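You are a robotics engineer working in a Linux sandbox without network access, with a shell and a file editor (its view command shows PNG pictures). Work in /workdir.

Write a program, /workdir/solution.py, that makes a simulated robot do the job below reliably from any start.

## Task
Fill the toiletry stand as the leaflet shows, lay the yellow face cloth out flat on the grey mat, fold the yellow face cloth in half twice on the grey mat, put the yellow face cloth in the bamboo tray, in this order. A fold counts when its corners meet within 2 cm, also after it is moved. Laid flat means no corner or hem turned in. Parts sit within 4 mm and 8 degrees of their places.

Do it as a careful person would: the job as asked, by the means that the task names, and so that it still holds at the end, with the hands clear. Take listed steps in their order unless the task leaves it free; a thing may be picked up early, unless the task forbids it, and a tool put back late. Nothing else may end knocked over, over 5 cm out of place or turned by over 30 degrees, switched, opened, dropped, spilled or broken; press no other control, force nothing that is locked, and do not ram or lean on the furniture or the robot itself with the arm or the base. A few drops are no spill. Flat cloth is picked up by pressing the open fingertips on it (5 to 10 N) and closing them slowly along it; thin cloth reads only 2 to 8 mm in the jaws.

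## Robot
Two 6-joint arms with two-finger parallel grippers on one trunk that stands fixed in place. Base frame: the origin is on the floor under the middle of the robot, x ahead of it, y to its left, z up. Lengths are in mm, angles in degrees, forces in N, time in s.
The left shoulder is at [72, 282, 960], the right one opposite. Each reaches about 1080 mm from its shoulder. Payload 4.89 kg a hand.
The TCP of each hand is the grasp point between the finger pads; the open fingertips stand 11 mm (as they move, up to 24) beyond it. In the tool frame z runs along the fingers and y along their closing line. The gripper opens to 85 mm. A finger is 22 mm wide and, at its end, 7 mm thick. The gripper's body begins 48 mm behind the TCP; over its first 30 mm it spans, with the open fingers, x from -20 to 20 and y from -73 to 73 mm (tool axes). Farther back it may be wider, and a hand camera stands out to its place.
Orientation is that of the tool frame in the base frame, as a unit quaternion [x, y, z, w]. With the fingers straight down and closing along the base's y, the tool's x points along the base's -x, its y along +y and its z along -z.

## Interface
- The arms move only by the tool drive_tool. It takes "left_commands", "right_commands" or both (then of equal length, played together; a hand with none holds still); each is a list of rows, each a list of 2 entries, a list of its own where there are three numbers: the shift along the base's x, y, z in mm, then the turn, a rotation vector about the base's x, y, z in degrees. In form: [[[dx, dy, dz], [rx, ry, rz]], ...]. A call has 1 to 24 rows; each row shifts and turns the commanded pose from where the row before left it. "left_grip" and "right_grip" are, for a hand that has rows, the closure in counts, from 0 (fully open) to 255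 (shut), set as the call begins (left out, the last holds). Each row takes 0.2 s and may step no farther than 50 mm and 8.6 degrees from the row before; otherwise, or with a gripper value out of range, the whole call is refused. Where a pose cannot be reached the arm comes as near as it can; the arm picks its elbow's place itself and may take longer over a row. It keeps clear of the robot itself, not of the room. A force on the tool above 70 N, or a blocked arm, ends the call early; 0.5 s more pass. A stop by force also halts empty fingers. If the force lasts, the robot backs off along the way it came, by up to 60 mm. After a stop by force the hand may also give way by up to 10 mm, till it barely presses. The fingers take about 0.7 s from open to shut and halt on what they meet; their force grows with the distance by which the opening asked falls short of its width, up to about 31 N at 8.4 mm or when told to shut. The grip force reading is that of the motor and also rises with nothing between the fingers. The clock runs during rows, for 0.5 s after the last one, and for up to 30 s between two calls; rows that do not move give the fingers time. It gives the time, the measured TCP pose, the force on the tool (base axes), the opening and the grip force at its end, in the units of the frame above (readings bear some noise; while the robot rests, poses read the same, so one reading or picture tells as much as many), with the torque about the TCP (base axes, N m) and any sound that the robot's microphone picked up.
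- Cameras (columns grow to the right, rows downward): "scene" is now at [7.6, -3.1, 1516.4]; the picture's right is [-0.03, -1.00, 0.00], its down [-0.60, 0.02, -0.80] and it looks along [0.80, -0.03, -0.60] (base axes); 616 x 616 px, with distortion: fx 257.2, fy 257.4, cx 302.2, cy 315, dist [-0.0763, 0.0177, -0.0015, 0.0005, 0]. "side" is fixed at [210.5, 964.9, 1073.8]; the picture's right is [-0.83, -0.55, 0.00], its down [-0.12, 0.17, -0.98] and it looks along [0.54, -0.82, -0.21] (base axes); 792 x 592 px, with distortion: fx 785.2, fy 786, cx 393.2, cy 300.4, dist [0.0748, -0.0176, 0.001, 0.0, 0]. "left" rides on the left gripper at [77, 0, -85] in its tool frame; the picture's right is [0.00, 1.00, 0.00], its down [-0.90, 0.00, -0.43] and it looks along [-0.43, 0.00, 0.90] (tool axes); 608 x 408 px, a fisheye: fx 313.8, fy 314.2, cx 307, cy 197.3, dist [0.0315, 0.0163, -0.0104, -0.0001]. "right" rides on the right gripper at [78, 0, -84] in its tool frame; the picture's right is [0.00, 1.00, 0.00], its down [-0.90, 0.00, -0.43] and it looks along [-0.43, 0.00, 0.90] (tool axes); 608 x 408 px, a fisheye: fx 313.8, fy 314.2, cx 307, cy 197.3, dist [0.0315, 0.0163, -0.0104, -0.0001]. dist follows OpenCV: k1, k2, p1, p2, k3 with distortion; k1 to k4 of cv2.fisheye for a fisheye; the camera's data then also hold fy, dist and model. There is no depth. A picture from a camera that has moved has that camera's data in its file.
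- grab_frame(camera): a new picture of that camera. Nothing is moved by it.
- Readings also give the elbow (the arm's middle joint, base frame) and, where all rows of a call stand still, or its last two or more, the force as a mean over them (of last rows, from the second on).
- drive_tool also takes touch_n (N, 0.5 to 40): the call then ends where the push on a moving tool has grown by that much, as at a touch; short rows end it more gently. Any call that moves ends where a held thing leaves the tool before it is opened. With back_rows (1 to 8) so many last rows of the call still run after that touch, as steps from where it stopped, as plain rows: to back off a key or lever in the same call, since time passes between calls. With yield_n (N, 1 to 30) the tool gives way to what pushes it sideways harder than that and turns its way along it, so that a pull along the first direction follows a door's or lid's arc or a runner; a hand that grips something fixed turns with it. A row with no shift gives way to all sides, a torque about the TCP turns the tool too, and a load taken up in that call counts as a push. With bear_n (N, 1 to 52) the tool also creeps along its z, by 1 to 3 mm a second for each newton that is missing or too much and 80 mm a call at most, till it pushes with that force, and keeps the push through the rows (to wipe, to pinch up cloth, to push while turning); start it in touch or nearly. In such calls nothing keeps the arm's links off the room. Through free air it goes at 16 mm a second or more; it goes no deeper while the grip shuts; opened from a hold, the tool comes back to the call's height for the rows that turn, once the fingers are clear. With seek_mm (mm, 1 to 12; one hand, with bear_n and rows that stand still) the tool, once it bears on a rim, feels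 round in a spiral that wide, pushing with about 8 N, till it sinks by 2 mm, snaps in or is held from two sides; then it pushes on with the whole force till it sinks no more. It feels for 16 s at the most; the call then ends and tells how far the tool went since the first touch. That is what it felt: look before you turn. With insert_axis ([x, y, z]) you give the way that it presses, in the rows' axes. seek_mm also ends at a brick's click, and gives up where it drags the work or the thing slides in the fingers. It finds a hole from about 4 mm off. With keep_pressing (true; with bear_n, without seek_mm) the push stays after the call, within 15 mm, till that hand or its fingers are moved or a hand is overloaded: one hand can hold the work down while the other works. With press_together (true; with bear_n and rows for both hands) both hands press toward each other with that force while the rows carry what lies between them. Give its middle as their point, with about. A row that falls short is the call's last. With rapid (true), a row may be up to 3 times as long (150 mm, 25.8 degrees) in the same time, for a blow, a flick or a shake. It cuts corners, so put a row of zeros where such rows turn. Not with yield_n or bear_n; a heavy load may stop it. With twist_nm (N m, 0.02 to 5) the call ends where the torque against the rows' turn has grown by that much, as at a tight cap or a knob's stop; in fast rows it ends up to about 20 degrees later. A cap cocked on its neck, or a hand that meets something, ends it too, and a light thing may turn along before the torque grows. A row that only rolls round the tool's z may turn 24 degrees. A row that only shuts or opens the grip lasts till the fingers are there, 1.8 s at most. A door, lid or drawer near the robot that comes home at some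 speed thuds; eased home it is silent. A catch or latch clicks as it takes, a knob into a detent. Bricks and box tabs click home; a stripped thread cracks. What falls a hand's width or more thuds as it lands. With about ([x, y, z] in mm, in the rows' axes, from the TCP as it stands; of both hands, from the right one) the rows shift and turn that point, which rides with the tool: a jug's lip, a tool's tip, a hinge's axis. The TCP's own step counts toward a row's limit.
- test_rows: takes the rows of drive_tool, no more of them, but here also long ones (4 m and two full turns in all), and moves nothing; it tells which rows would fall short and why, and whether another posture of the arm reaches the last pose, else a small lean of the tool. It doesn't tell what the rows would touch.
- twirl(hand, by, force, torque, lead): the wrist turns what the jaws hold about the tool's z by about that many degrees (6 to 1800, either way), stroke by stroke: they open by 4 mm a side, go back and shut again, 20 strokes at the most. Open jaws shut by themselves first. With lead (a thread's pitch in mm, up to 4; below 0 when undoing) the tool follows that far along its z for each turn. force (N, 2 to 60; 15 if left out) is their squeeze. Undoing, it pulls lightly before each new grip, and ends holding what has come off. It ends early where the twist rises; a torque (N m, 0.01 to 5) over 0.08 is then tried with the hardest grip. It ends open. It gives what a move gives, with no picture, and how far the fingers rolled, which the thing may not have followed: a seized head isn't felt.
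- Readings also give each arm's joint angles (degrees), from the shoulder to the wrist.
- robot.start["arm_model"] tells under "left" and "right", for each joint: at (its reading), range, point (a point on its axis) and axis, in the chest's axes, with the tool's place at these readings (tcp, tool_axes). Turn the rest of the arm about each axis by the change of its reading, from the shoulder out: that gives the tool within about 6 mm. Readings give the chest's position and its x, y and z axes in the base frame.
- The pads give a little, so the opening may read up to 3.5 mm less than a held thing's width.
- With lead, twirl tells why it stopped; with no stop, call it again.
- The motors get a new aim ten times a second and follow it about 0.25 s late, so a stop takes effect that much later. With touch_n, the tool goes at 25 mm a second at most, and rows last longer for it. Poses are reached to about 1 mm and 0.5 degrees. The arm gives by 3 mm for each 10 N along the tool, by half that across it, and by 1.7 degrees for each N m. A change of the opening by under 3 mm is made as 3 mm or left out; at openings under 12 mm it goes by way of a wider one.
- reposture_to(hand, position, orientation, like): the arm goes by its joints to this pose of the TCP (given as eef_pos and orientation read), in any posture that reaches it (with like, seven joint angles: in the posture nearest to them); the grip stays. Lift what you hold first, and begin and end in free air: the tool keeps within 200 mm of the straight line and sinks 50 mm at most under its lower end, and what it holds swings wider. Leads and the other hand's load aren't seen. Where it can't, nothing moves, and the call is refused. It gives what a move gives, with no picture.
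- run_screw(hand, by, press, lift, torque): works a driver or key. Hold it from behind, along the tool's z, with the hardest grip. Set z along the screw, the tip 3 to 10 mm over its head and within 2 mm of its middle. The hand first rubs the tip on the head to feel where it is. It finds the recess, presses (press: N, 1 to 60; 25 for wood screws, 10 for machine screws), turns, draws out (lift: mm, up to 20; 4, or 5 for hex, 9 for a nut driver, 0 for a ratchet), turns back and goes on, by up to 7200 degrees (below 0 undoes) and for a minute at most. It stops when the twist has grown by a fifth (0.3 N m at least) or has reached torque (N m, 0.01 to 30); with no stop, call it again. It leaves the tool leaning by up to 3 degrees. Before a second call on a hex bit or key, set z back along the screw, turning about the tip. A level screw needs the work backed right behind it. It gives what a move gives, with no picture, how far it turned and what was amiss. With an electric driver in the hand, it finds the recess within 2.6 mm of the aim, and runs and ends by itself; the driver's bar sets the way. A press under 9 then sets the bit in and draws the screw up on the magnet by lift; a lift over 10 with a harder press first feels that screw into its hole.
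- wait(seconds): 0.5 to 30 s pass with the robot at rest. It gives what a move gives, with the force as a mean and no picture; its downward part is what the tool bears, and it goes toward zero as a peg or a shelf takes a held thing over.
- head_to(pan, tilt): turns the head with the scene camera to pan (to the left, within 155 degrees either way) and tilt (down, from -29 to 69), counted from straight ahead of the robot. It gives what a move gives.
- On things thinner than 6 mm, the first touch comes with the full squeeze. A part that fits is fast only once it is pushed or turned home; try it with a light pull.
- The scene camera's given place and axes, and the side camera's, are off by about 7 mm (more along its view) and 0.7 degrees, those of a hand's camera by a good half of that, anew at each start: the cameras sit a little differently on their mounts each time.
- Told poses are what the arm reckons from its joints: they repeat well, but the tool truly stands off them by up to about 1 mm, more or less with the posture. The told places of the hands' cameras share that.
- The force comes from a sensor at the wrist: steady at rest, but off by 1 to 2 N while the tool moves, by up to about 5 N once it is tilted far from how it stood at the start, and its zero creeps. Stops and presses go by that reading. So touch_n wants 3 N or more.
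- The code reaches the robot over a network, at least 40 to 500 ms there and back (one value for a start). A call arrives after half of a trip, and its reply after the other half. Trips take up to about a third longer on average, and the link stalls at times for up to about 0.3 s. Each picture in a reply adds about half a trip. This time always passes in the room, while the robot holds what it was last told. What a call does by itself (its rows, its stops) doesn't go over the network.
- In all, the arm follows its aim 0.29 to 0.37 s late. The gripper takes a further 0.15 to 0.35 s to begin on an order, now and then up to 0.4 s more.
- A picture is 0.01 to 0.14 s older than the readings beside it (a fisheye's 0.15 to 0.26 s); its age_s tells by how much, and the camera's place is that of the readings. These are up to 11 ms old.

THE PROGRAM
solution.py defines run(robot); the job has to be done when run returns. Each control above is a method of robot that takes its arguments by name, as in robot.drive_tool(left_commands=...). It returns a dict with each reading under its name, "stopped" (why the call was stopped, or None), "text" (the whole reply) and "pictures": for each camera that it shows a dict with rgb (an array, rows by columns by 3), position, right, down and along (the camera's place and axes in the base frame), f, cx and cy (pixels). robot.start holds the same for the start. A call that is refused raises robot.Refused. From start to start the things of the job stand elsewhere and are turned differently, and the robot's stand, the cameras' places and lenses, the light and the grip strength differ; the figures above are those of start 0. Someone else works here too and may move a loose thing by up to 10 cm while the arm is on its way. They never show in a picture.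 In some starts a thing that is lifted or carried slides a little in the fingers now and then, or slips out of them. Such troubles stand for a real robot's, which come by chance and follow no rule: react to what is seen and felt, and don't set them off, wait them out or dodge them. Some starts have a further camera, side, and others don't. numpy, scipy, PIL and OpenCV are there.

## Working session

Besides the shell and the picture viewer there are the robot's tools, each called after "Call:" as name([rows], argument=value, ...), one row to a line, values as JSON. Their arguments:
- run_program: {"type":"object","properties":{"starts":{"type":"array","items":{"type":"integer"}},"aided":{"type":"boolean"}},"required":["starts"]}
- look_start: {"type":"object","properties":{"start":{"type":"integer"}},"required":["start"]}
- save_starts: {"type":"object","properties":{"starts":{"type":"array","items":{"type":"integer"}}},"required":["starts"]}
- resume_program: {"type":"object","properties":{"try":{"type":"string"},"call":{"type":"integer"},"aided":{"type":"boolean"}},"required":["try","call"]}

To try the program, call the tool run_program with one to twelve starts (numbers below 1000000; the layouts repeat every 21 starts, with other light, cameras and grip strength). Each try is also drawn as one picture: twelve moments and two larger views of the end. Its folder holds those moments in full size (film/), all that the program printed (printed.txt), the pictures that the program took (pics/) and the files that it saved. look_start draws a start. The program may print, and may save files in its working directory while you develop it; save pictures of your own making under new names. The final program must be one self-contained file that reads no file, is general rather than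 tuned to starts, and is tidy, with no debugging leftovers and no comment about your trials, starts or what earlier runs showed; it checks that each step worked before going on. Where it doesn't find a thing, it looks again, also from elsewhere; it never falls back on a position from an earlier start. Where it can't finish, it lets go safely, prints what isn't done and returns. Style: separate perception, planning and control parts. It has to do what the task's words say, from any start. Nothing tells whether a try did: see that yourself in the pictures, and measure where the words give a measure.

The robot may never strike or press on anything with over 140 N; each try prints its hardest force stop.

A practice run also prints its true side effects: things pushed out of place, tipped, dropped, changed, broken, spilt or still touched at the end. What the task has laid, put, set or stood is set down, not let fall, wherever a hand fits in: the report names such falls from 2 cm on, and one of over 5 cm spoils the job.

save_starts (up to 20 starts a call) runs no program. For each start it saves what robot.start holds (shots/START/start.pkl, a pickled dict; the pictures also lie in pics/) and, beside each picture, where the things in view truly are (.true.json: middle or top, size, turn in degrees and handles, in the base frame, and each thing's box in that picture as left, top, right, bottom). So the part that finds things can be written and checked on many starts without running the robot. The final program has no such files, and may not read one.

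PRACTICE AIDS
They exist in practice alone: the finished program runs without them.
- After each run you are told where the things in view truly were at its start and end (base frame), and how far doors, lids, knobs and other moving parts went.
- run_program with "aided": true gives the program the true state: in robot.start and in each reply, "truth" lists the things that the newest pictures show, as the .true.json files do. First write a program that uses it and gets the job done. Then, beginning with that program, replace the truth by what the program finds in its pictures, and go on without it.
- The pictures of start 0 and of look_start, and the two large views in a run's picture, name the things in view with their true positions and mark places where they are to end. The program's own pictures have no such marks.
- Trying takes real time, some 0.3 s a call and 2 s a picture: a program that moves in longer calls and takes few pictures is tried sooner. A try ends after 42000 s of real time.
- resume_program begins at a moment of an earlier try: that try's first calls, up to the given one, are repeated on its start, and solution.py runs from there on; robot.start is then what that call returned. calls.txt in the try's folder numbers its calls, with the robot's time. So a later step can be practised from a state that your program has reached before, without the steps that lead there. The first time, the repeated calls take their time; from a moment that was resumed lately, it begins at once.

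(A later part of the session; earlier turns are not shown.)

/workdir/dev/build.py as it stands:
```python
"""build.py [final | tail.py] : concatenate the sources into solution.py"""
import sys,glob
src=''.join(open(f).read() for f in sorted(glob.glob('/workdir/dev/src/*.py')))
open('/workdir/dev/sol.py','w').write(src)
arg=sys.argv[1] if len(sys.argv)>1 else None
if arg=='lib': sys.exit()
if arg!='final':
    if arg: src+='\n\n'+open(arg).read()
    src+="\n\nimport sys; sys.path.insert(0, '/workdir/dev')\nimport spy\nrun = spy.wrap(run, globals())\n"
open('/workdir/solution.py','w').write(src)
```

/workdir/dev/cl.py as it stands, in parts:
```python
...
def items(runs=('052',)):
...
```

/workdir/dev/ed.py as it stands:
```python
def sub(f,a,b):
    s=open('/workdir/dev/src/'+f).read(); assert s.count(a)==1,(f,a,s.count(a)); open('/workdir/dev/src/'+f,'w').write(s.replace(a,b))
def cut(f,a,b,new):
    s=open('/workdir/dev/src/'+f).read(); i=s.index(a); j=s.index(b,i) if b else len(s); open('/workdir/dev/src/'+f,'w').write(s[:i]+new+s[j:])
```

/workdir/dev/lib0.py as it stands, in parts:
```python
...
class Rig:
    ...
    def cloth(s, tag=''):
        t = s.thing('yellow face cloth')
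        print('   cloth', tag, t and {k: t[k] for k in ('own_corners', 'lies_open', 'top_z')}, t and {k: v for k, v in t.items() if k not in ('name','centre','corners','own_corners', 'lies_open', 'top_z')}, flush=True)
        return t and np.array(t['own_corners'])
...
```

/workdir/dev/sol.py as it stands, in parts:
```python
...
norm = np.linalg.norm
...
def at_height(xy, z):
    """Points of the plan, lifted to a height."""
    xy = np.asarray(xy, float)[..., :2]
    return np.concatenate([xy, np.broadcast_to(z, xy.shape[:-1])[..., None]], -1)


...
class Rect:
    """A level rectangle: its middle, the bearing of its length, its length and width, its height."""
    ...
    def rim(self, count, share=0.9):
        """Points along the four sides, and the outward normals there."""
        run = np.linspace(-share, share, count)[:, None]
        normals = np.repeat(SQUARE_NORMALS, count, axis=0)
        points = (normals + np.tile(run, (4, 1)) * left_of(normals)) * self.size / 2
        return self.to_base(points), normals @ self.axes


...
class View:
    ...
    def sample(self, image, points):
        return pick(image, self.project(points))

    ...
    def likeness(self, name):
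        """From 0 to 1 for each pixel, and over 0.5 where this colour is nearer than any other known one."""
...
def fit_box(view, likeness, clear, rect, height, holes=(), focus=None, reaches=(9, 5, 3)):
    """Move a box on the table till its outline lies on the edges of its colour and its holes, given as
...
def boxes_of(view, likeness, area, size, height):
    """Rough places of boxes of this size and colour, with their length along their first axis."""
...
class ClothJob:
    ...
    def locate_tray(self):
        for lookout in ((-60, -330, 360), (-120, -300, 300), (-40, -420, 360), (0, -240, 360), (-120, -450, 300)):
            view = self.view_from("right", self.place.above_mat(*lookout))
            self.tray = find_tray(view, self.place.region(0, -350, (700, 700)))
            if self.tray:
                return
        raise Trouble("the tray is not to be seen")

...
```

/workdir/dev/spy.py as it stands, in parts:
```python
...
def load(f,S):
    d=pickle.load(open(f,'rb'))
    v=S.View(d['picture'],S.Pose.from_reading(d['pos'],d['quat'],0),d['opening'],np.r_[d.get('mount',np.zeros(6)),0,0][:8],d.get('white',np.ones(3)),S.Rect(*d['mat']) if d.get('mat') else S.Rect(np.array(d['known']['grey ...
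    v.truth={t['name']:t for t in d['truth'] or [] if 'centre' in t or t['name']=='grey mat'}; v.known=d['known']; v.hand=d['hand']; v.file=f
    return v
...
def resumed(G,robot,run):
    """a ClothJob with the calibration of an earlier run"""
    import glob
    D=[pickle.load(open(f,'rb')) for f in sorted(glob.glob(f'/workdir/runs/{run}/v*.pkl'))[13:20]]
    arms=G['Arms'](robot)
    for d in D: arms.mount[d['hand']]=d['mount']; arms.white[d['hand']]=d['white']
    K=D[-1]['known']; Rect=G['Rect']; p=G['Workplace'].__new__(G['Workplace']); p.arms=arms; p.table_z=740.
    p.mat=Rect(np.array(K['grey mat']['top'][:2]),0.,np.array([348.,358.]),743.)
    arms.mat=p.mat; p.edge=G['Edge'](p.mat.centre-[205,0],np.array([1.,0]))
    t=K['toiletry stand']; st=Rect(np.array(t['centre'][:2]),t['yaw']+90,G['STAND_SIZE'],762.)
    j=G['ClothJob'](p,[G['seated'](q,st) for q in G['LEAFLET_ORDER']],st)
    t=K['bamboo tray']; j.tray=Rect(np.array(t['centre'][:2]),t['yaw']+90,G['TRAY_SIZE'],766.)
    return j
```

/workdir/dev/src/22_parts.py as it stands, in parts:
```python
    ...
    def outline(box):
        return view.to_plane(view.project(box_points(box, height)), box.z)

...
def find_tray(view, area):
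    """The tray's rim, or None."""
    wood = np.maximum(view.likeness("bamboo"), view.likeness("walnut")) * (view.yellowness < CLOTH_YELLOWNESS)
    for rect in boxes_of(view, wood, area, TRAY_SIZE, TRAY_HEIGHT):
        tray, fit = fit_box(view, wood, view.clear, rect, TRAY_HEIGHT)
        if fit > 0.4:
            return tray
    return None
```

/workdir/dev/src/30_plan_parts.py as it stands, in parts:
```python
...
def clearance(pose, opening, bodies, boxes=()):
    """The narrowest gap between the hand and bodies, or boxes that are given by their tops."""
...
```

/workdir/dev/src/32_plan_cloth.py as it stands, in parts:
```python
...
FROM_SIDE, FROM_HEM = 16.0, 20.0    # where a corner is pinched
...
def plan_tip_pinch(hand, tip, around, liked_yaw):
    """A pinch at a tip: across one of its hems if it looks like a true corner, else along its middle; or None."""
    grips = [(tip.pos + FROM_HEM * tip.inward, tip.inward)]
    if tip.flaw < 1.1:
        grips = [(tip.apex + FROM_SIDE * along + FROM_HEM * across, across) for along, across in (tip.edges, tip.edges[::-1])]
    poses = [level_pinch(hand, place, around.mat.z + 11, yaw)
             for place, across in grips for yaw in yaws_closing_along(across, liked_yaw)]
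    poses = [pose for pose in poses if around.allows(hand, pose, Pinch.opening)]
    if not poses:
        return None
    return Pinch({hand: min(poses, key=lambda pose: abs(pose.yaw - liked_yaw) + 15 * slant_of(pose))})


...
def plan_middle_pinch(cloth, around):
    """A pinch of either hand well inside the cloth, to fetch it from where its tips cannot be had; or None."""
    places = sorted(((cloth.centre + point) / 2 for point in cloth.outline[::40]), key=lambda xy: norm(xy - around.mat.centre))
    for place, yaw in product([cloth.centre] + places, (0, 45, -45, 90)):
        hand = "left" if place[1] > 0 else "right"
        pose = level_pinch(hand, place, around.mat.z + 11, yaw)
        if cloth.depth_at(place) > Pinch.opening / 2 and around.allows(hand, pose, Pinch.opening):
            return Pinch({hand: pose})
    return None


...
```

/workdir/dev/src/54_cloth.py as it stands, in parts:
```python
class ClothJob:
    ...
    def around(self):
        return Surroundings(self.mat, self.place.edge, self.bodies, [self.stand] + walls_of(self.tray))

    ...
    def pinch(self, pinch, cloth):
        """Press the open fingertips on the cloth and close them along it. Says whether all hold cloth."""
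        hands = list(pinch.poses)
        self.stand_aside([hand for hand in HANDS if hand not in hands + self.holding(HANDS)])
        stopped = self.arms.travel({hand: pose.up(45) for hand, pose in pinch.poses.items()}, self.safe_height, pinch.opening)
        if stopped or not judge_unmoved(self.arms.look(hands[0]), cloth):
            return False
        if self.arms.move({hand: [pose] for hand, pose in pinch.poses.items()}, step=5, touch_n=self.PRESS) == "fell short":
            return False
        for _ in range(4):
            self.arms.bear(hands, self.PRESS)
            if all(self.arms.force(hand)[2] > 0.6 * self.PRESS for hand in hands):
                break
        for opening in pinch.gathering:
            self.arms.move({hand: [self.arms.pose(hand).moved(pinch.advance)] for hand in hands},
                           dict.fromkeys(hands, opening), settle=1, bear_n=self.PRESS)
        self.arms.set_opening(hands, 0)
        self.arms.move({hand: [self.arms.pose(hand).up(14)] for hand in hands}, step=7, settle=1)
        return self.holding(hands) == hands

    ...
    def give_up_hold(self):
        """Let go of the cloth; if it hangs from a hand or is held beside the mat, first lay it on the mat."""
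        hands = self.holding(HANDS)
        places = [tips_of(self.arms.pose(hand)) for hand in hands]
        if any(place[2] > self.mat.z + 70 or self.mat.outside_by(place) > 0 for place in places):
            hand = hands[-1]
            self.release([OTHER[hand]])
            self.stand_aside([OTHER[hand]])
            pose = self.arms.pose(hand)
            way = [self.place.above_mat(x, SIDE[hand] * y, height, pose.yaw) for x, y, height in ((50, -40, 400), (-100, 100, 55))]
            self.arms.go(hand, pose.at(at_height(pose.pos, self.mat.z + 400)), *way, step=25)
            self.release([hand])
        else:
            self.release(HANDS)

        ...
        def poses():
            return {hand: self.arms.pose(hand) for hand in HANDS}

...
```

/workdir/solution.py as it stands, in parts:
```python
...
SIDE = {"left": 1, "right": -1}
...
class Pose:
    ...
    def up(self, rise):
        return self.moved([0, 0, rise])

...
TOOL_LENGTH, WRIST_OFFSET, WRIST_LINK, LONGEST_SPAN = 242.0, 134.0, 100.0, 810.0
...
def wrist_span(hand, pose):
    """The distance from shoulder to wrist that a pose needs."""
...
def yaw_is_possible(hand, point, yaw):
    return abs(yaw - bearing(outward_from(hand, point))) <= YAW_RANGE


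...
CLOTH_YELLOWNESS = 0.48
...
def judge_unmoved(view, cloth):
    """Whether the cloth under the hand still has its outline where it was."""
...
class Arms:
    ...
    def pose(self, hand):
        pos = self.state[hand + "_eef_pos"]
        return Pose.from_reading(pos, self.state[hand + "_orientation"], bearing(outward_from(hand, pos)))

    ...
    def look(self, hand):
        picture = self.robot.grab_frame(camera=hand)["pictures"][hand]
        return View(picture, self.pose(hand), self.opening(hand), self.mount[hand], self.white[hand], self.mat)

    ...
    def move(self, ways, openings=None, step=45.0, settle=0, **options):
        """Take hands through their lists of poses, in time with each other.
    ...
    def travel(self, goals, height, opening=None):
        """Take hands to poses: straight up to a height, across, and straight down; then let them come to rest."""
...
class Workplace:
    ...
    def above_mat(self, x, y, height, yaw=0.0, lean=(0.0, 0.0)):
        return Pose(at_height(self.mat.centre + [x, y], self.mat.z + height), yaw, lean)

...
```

View /tmp/m.png

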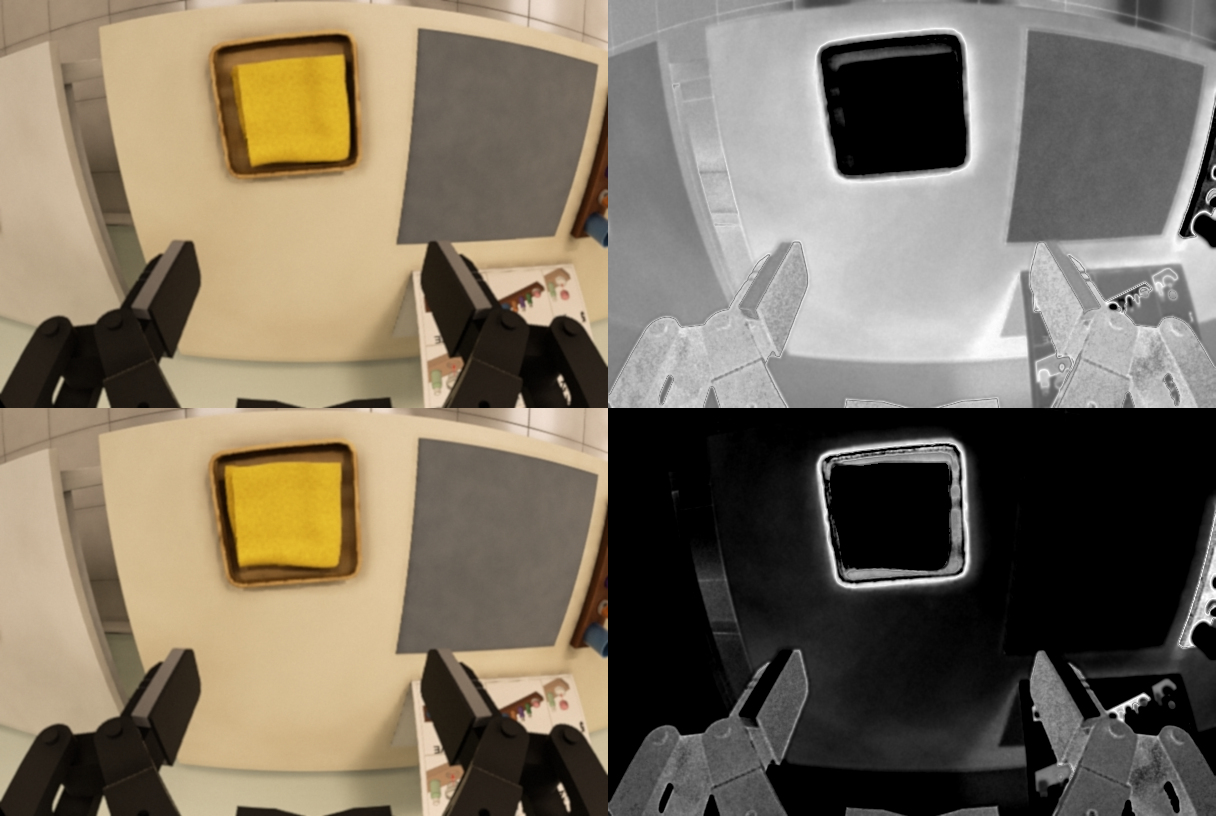

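```bash
cd /workdir/dev; sed -i 's/\[13:20\]\]/[13:]]/' spy.py; sed -n '/^def find_cloth/,$p' src/24_cloth.py; cat src/30_plan_parts.py; python3 build.py final; awk 'length>125{print FILENAME": "FNR": "length}' src/*.py; python3 -m pyflakes ../solution.py 2>&1 | head; python3 - <<'E'
import re,ast
s=open('/workdir/solution.py').read(); t=ast.parse(s)
names=set()
for n in ast.walk(t):
    if isinstance(n,(ast.FunctionDef,ast.ClassDef)): names.add(n.name)
    if isinstance(n,ast.Assign):
        for x in n.targets:
            for y in ast.walk(x):
                if isinstance(y,ast.Name): names.add(y.id)
    if isinstance(n,(ast.Import,ast.ImportFrom)):
        for a in n.names: names.add(a.asname or a.name)
print([n for n in names if len(re.findall(r'\b'+n+r'\b',s))<2], len(s.splitlines()))
E
```

```text
def find_cloth(view, z):
    """The cloth, taken to lie at a height, or None."""
    plan = Plan(view, view.to_plane(view.centre, z), 480, z)
    clear = plan.of(view.clear) > 0.99
    outlines = plan.outlines(opened(clear & (plan.of(view.yellowness) > CLOTH_YELLOWNESS), 1))
    if not outlines or area_of(outlines[0]) < (CLOTH_SIDE / 4) ** 2:
        return None
    ring = gaussian_filter1d(outlines[0], 1.0, axis=0, mode="wrap")
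    ring = np.vstack([ring, ring[:1]])
    run = np.concatenate([[0], np.cumsum(norm(np.diff(ring, axis=0), axis=1))])
    outline = np.stack([np.interp(np.arange(run[-1]), run, ring[:, axis]) for axis in (0, 1)], -1)
    inland = cv2.erode(clear.astype(np.float32), disc(4), borderValue=0)
    return Cloth(outline, pick(inland, outline - plan.corner) > 0.5, z)


# ======================================================================================================
# Planning
# ======================================================================================================

def hand_spheres(pose, opening):
    """Spheres that cover the fingers, the gripper and its camera: their middles and their radii."""
    half = opening / 2
    paired = [(0, half + 3, tip_length(opening) - 10, 11), (0, half + 8, -10, 14), (0, half + 14, -35, 20),
              (0, 53, -63, 22), (0, 25, -68, 22)]
    spheres = np.array(paired + [(x, -y, z, radius) for x, y, z, radius in paired]
                       + [(0, 0, -105, 42), (0, 0, -150, 45), (83, 0, -98, 28), (-50, 0, -120, 28)])
    return pose.to_base(spheres[:, :3]), spheres[:, 3]


def clearance(pose, opening, bodies, boxes=()):
    """The narrowest gap between the hand and bodies, or boxes that are given by their tops."""
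    middles, radii = hand_spheres(pose, opening)
    distances = [body.distance_to(middles) for body in bodies]
    distances += [np.hypot(np.maximum(box.outside_by(middles), 0), np.maximum(middles[:, 2] - box.z, 0))
                  for box in boxes]
    return min([np.inf] + [float((distance - radii).min()) for distance in distances])


def yaws_closing_along(direction, liked):
    """The yaws at which the fingers close along a direction, the nearest to the liked one first."""
    return sorted(wrap(bearing(direction) - 90, 180) + np.array([-180, 0, 180]), key=lambda yaw: abs(yaw - liked))


def walls_of(tray):
    return [Rect(tray.to_base(normal * (tray.size - TRAY_WALL) / 2), tray.yaw,
                 np.where(normal, TRAY_WALL, tray.size), tray.z) for normal in SQUARE_NORMALS]


# ------------------------------------------------------------------------------------------------------
# Taking and placing the parts
# ------------------------------------------------------------------------------------------------------

AMPLE_CLEARANCE = 14.0
CARRY_MARGIN = 24.0


@dataclass(frozen=True)
class Transfer:
    """How a part gets to its place: the hand's pose and opening as it takes it, and its yaw as it lets go."""
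    grasp: Pose
    opening: float
    place_yaw: float


def grasp_pose(body, yaw, lean):
    """The pose that takes an upright part, leaning about the closing line only."""
    part = body.part
    pose = Pose(body.foot + UP * (part.tip_height + 11 * np.sin(np.radians(abs(lean)))), yaw, lean * heading(yaw))
    along, tips = pose.axes[:, 2], tip_length(2 * part.radius)
    return pose.moved(at_height(along * min(tips, part.height / 5), 0) - along * tips)


def release_opening(part):
    return 2 * part.radius + 14


def placing_pose(pose, body, foot, yaw):
    """The pose in which a hand that holds the body has its foot at a place, after turning it about the vertical."""
    turn = heading(yaw - pose.yaw)
    turned = Pose(pose.pos, yaw, pose.lean[0] * turn + pose.lean[1] * left_of(turn))
    return turned.moved(foot - body.carried(pose, turned).foot)


def plan_transfer(hand, body, goal, others, stand):
    """The way to take a part and to set it in its place that best keeps the hand clear of all else."""
    def best(place, lean, openings, boxes):
        """(merit, pose, opening) of the best grasp of a part at a place."""
        options = []
        for turn, opening in product(range(-105, 106, 15), openings):
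            pose = grasp_pose(place, bearing(outward_from(hand, place.foot)) + turn, lean)
            if wrist_span(hand, pose.up(100)) < LONGEST_SPAN - 5:
                gap = min(clearance(pose, opening, others, boxes), AMPLE_CLEARANCE)
                options.append((gap - 0.06 * abs(turn) - 0.25 * (openings[0] - opening), pose, opening))
        return max(options, key=lambda option: option[0], default=None)

    openings = [min(FULL_OPENING, 2 * body.part.radius + spare) for spare in (26, 14)]
    transfers = []
    for lean in range(0, 41, 4):
        take, place = best(body, lean, openings, [stand]), best(goal, lean, [release_opening(body.part)], [])
        if take and place:
            transfers.append((take[0] + place[0] - 0.2 * lean, Transfer(take[1], take[2], place[1].yaw)))
    if not transfers:
        raise Trouble(f"the {body.part.name} is out of reach")
    return max(transfers, key=lambda option: option[0])[1]


def fallen_grasps(hand, body, opening, table_z):
    """Poses within reach that take a lying or leaning part across its middle, and how awkward they are."""
    toward_top, tips = unit(body.axis[:2]), tip_length(2 * body.part.radius)
    for yaw, lean, roll in product(yaws_closing_along(left_of(toward_top), 0), range(-30, 51, 10), (0, -12, 12, -22, 22)):
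        pose = Pose(body.middle, yaw, -lean * toward_top).turned(Rotation.from_rotvec(roll * body.axis, degrees=True))
        pose = pose.moved((10 - tips) * pose.axes[:, 2])
        lowest = pose.to_base(list(product((-11, 11), (-opening / 2 - 5, opening / 2 + 5), [tips])))[:, 2].min()
        pose = pose.up(max(0, table_z + 1 - lowest))
        if yaw_is_possible(hand, pose.pos, pose.yaw) and wrist_span(hand, pose.up(60)) < LONGEST_SPAN:
            yield pose, 0.4 * abs(roll) + 0.1 * abs(lean)


def plan_righting(hand, body, spot, others, stand):
    """How to take a part that is not upright and to set it down at a free spot: upright if the hand can turn it
    so far, else on its side with its foot away from the robot. Gives the grasp, the opening and the last pose."""
    opening, options = min(FULL_OPENING, 2 * body.part.radius + 22), []
    table = Rect(spot[:2], 0.0, np.array([2000.0, 2000.0]), stand.z - STAND_HEIGHT - 4)
    hinge, outward = at_height(-left_of(unit(body.axis[:2])), 0), outward_from(hand, spot)
    for grasp, awkwardness in fallen_grasps(hand, body, opening, stand.z - STAND_HEIGHT):
        merit = min(clearance(grasp, opening, others, [stand, table]), 4) * 3 - awkwardness
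        for tilt, turn in product((0, 90), range(-180, 180, 30)):
            pose = grasp.turned(Rotation.from_rotvec(turn * UP, degrees=True)
                                * Rotation.from_rotvec((body.tilt - tilt) * hinge, degrees=True))
            held = body.carried(grasp, pose)
            pose = pose.moved(spot - at_height(held.middle, held.solids[0][:, 2].min()))
            if (norm(pose.lean) < 62 and yaw_is_possible(hand, spot, pose.yaw)
                    and wrist_span(hand, pose.up(150)) < LONGEST_SPAN and clearance(pose, opening, others, [stand, table]) > 2):
                worth = -40 - 10 * held.axis[:2] @ outward if tilt else (pose.lean @ outward - 2 * norm(pose.lean)) / 10
                options.append((merit + worth - abs(turn) / 60, grasp, pose))
    if not options:
        raise Trouble(f"the {body.part.name} has fallen where the hand cannot take it")
    _, grasp, pose = max(options, key=lambda option: option[0])
    return grasp, opening, pose


def carry_height(body, goal, others, stand):
    """How high the foot has to be for the straight way to the goal."""
    way = np.linspace(body.foot[:2], goal.foot[:2], 40)
    tops = [other.top for other in others
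            if norm(way - other.middle[:2], axis=1).min() < body.part.radius + other.part.radius + 21]
    return max([stand.z] + tops) + CARRY_MARGIN


def plan_part_way(body, goal, others, stand):
    """Where a carried part's foot halts: lifted, just over the stand's side, and over the goal.
    A part that slides down on the way is seen at the second halt, before it can push the stand far."""
    way = at_height(np.linspace(body.foot, goal.foot, 100), carry_height(body, goal, others, stand))
    return way[0], way[np.argmax(stand.outside_by(way) < body.part.radius - 8)], way[-1]


def tap_offsets():
    """Where to try a part on its hole, the likeliest first."""
    rings = [radius * heading(np.arange(count) * 360 / count + turn)
             for radius, count, turn in ((1.7, 4, 0), (2.6, 4, 45), (3.6, 8, 0))]
    return np.concatenate([[[0, 0]], *rings])
src/30_plan_parts.py: 120: 128
src/32_plan_cloth.py: 65: 126
src/32_plan_cloth.py: 88: 127
src/54_cloth.py: 107: 126
src/54_cloth.py: 146: 131
python3.13: No module named pyflakes
[] 2041
```

```bash
cd /workdir/dev; cat > t_tray2.py <<'E'
import sys,glob,numpy as np,spy,sol as S,cv2
R=[]
for f in sorted(glob.glob('/workdir/runs/06[6-9]_*/v*locate_tray.pkl')+glob.glob('/workdir/runs/07[01]_*/v*locate_tray.pkl')):
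    v=spy.load(f,S)
    if np.all(v.white==1) or 'bamboo tray' not in v.known: continue
    area=S.Rect(v.mat.centre+[0,-350],0.,np.array([700.,700.]),v.mat.z-3); T=v.known['bamboo tray']; row=[]
    for names in (("bamboo","walnut"),("bamboo","walnut","orange")):
        wood=np.max([v.likeness(n) for n in names],axis=0)*(v.yellowness<S.CLOTH_YELLOWNESS)
        fits=[S.fit_box(v,wood,v.clear,r,26) for r in S.boxes_of(v,wood,area,S.TRAY_SIZE,26)]
        b=max(fits,key=lambda x:x[1]) if fits else None
        row+=[b[1],np.linalg.norm(b[0].centre-T['centre'][:2])] if b else [0,99]
    tr=S.Rect(np.array(T['centre'][:2]),T['yaw'],S.TRAY_SIZE-7,766.)
    y=v.sample(v.yellowness,S.at_height(tr.rim(30)[0],766.)); row+=[np.percentile(y,75)]
    R.append(row)
    if row[0]<0.55 or row[2]<0.55 or row[4]>0.45: print(f[14:],np.round(row,2).tolist())
R=np.array(R); np.set_printoptions(precision=2); print(len(R),np.percentile(R,[0,5,50,95,100],axis=0))
E
timeout 550 python3 t_tray2.py
```

```text
88 [[ 0.64  0.06  0.7   0.06  0.27]
 [ 0.79  0.31  0.79  0.3   0.28]
 [ 0.82  0.91  0.82  0.91  0.31]
 [ 0.85  1.79  0.85  1.79  0.33]
 [ 0.87 10.38  0.87  2.08  0.34]]
```

```bash
cd /workdir/dev; python3 - <<'E'
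from ed import *
sub('22_parts.py','''    wood = np.maximum(view.likeness("bamboo"), view.likeness("walnut")) * (view.yellowness < CLOTH_YELLOWNESS)
''','''    wood = np.max([view.likeness(name) for name in ("bamboo", "walnut", "orange")], axis=0)
    wood *= view.yellowness < CLOTH_YELLOWNESS
''')
sub('30_plan_parts.py','''            if (norm(pose.lean) < 62 and yaw_is_possible(hand, spot, pose.yaw)
                    and wrist_span(hand, pose.up(150)) < LONGEST_SPAN and clearance(pose, opening, others, [stand, table]) > 2):
''','''            if (norm(pose.lean) < 62 and yaw_is_possible(hand, spot, pose.yaw)
                    and wrist_span(hand, pose.up(150)) < LONGEST_SPAN
                    and clearance(pose, opening, others, [stand, table]) > 2):
''')
sub('32_plan_cloth.py','''        grips = [(tip.apex + FROM_SIDE * along + FROM_HEM * across, across) for along, across in (tip.edges, tip.edges[::-1])]
''','''        grips = [(tip.apex + FROM_SIDE * along + FROM_HEM * across, across)
                 for along, across in (tip.edges, tip.edges[::-1])]
''')
sub('32_plan_cloth.py','''    places = sorted(((cloth.centre + point) / 2 for point in cloth.outline[::40]), key=lambda xy: norm(xy - around.mat.centre))
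''','''    places = sorted((cloth.centre + cloth.outline[::40]) / 2, key=lambda place: norm(place - around.mat.centre))
''')
sub('54_cloth.py','''        stopped = self.arms.travel({hand: pose.up(45) for hand, pose in pinch.poses.items()}, self.safe_height, pinch.opening)
        if stopped or not judge_unmoved(self.arms.look(hands[0]), cloth):
            return False
        if self.arms.move({hand: [pose] for hand, pose in pinch.poses.items()}, step=5, touch_n=self.PRESS) == "fell short":
            return False
''','''        above = {hand: pose.up(45) for hand, pose in pinch.poses.items()}
        if self.arms.travel(above, self.safe_height, pinch.opening) or not judge_unmoved(self.arms.look(hands[0]), cloth):
            return False
        down = {hand: [pose] for hand, pose in pinch.poses.items()}
        if self.arms.move(down, step=5, touch_n=self.PRESS) == "fell short":
            return False
''')
sub('54_cloth.py','''            way = [self.place.above_mat(x, SIDE[hand] * y, height, pose.yaw) for x, y, height in ((50, -40, 400), (-100, 100, 55))]
''','''            way = [self.place.above_mat(x, SIDE[hand] * y, height, pose.yaw)
                   for x, y, height in ((50, -40, 400), (-100, 100, 55))]
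''')
E
python3 build.py final; awk 'length>122{print FILENAME": "FNR": "length}' src/*.py; python3 -c "import ast;ast.parse(open('/workdir/solution.py').read())"; tail -3 ../solution.py
```

```text
src/32_plan_cloth.py: 108: 123
        withdraw(arms)
    except robot.Refused as reason:
        print(f"The hands are not withdrawn: {reason}")
```

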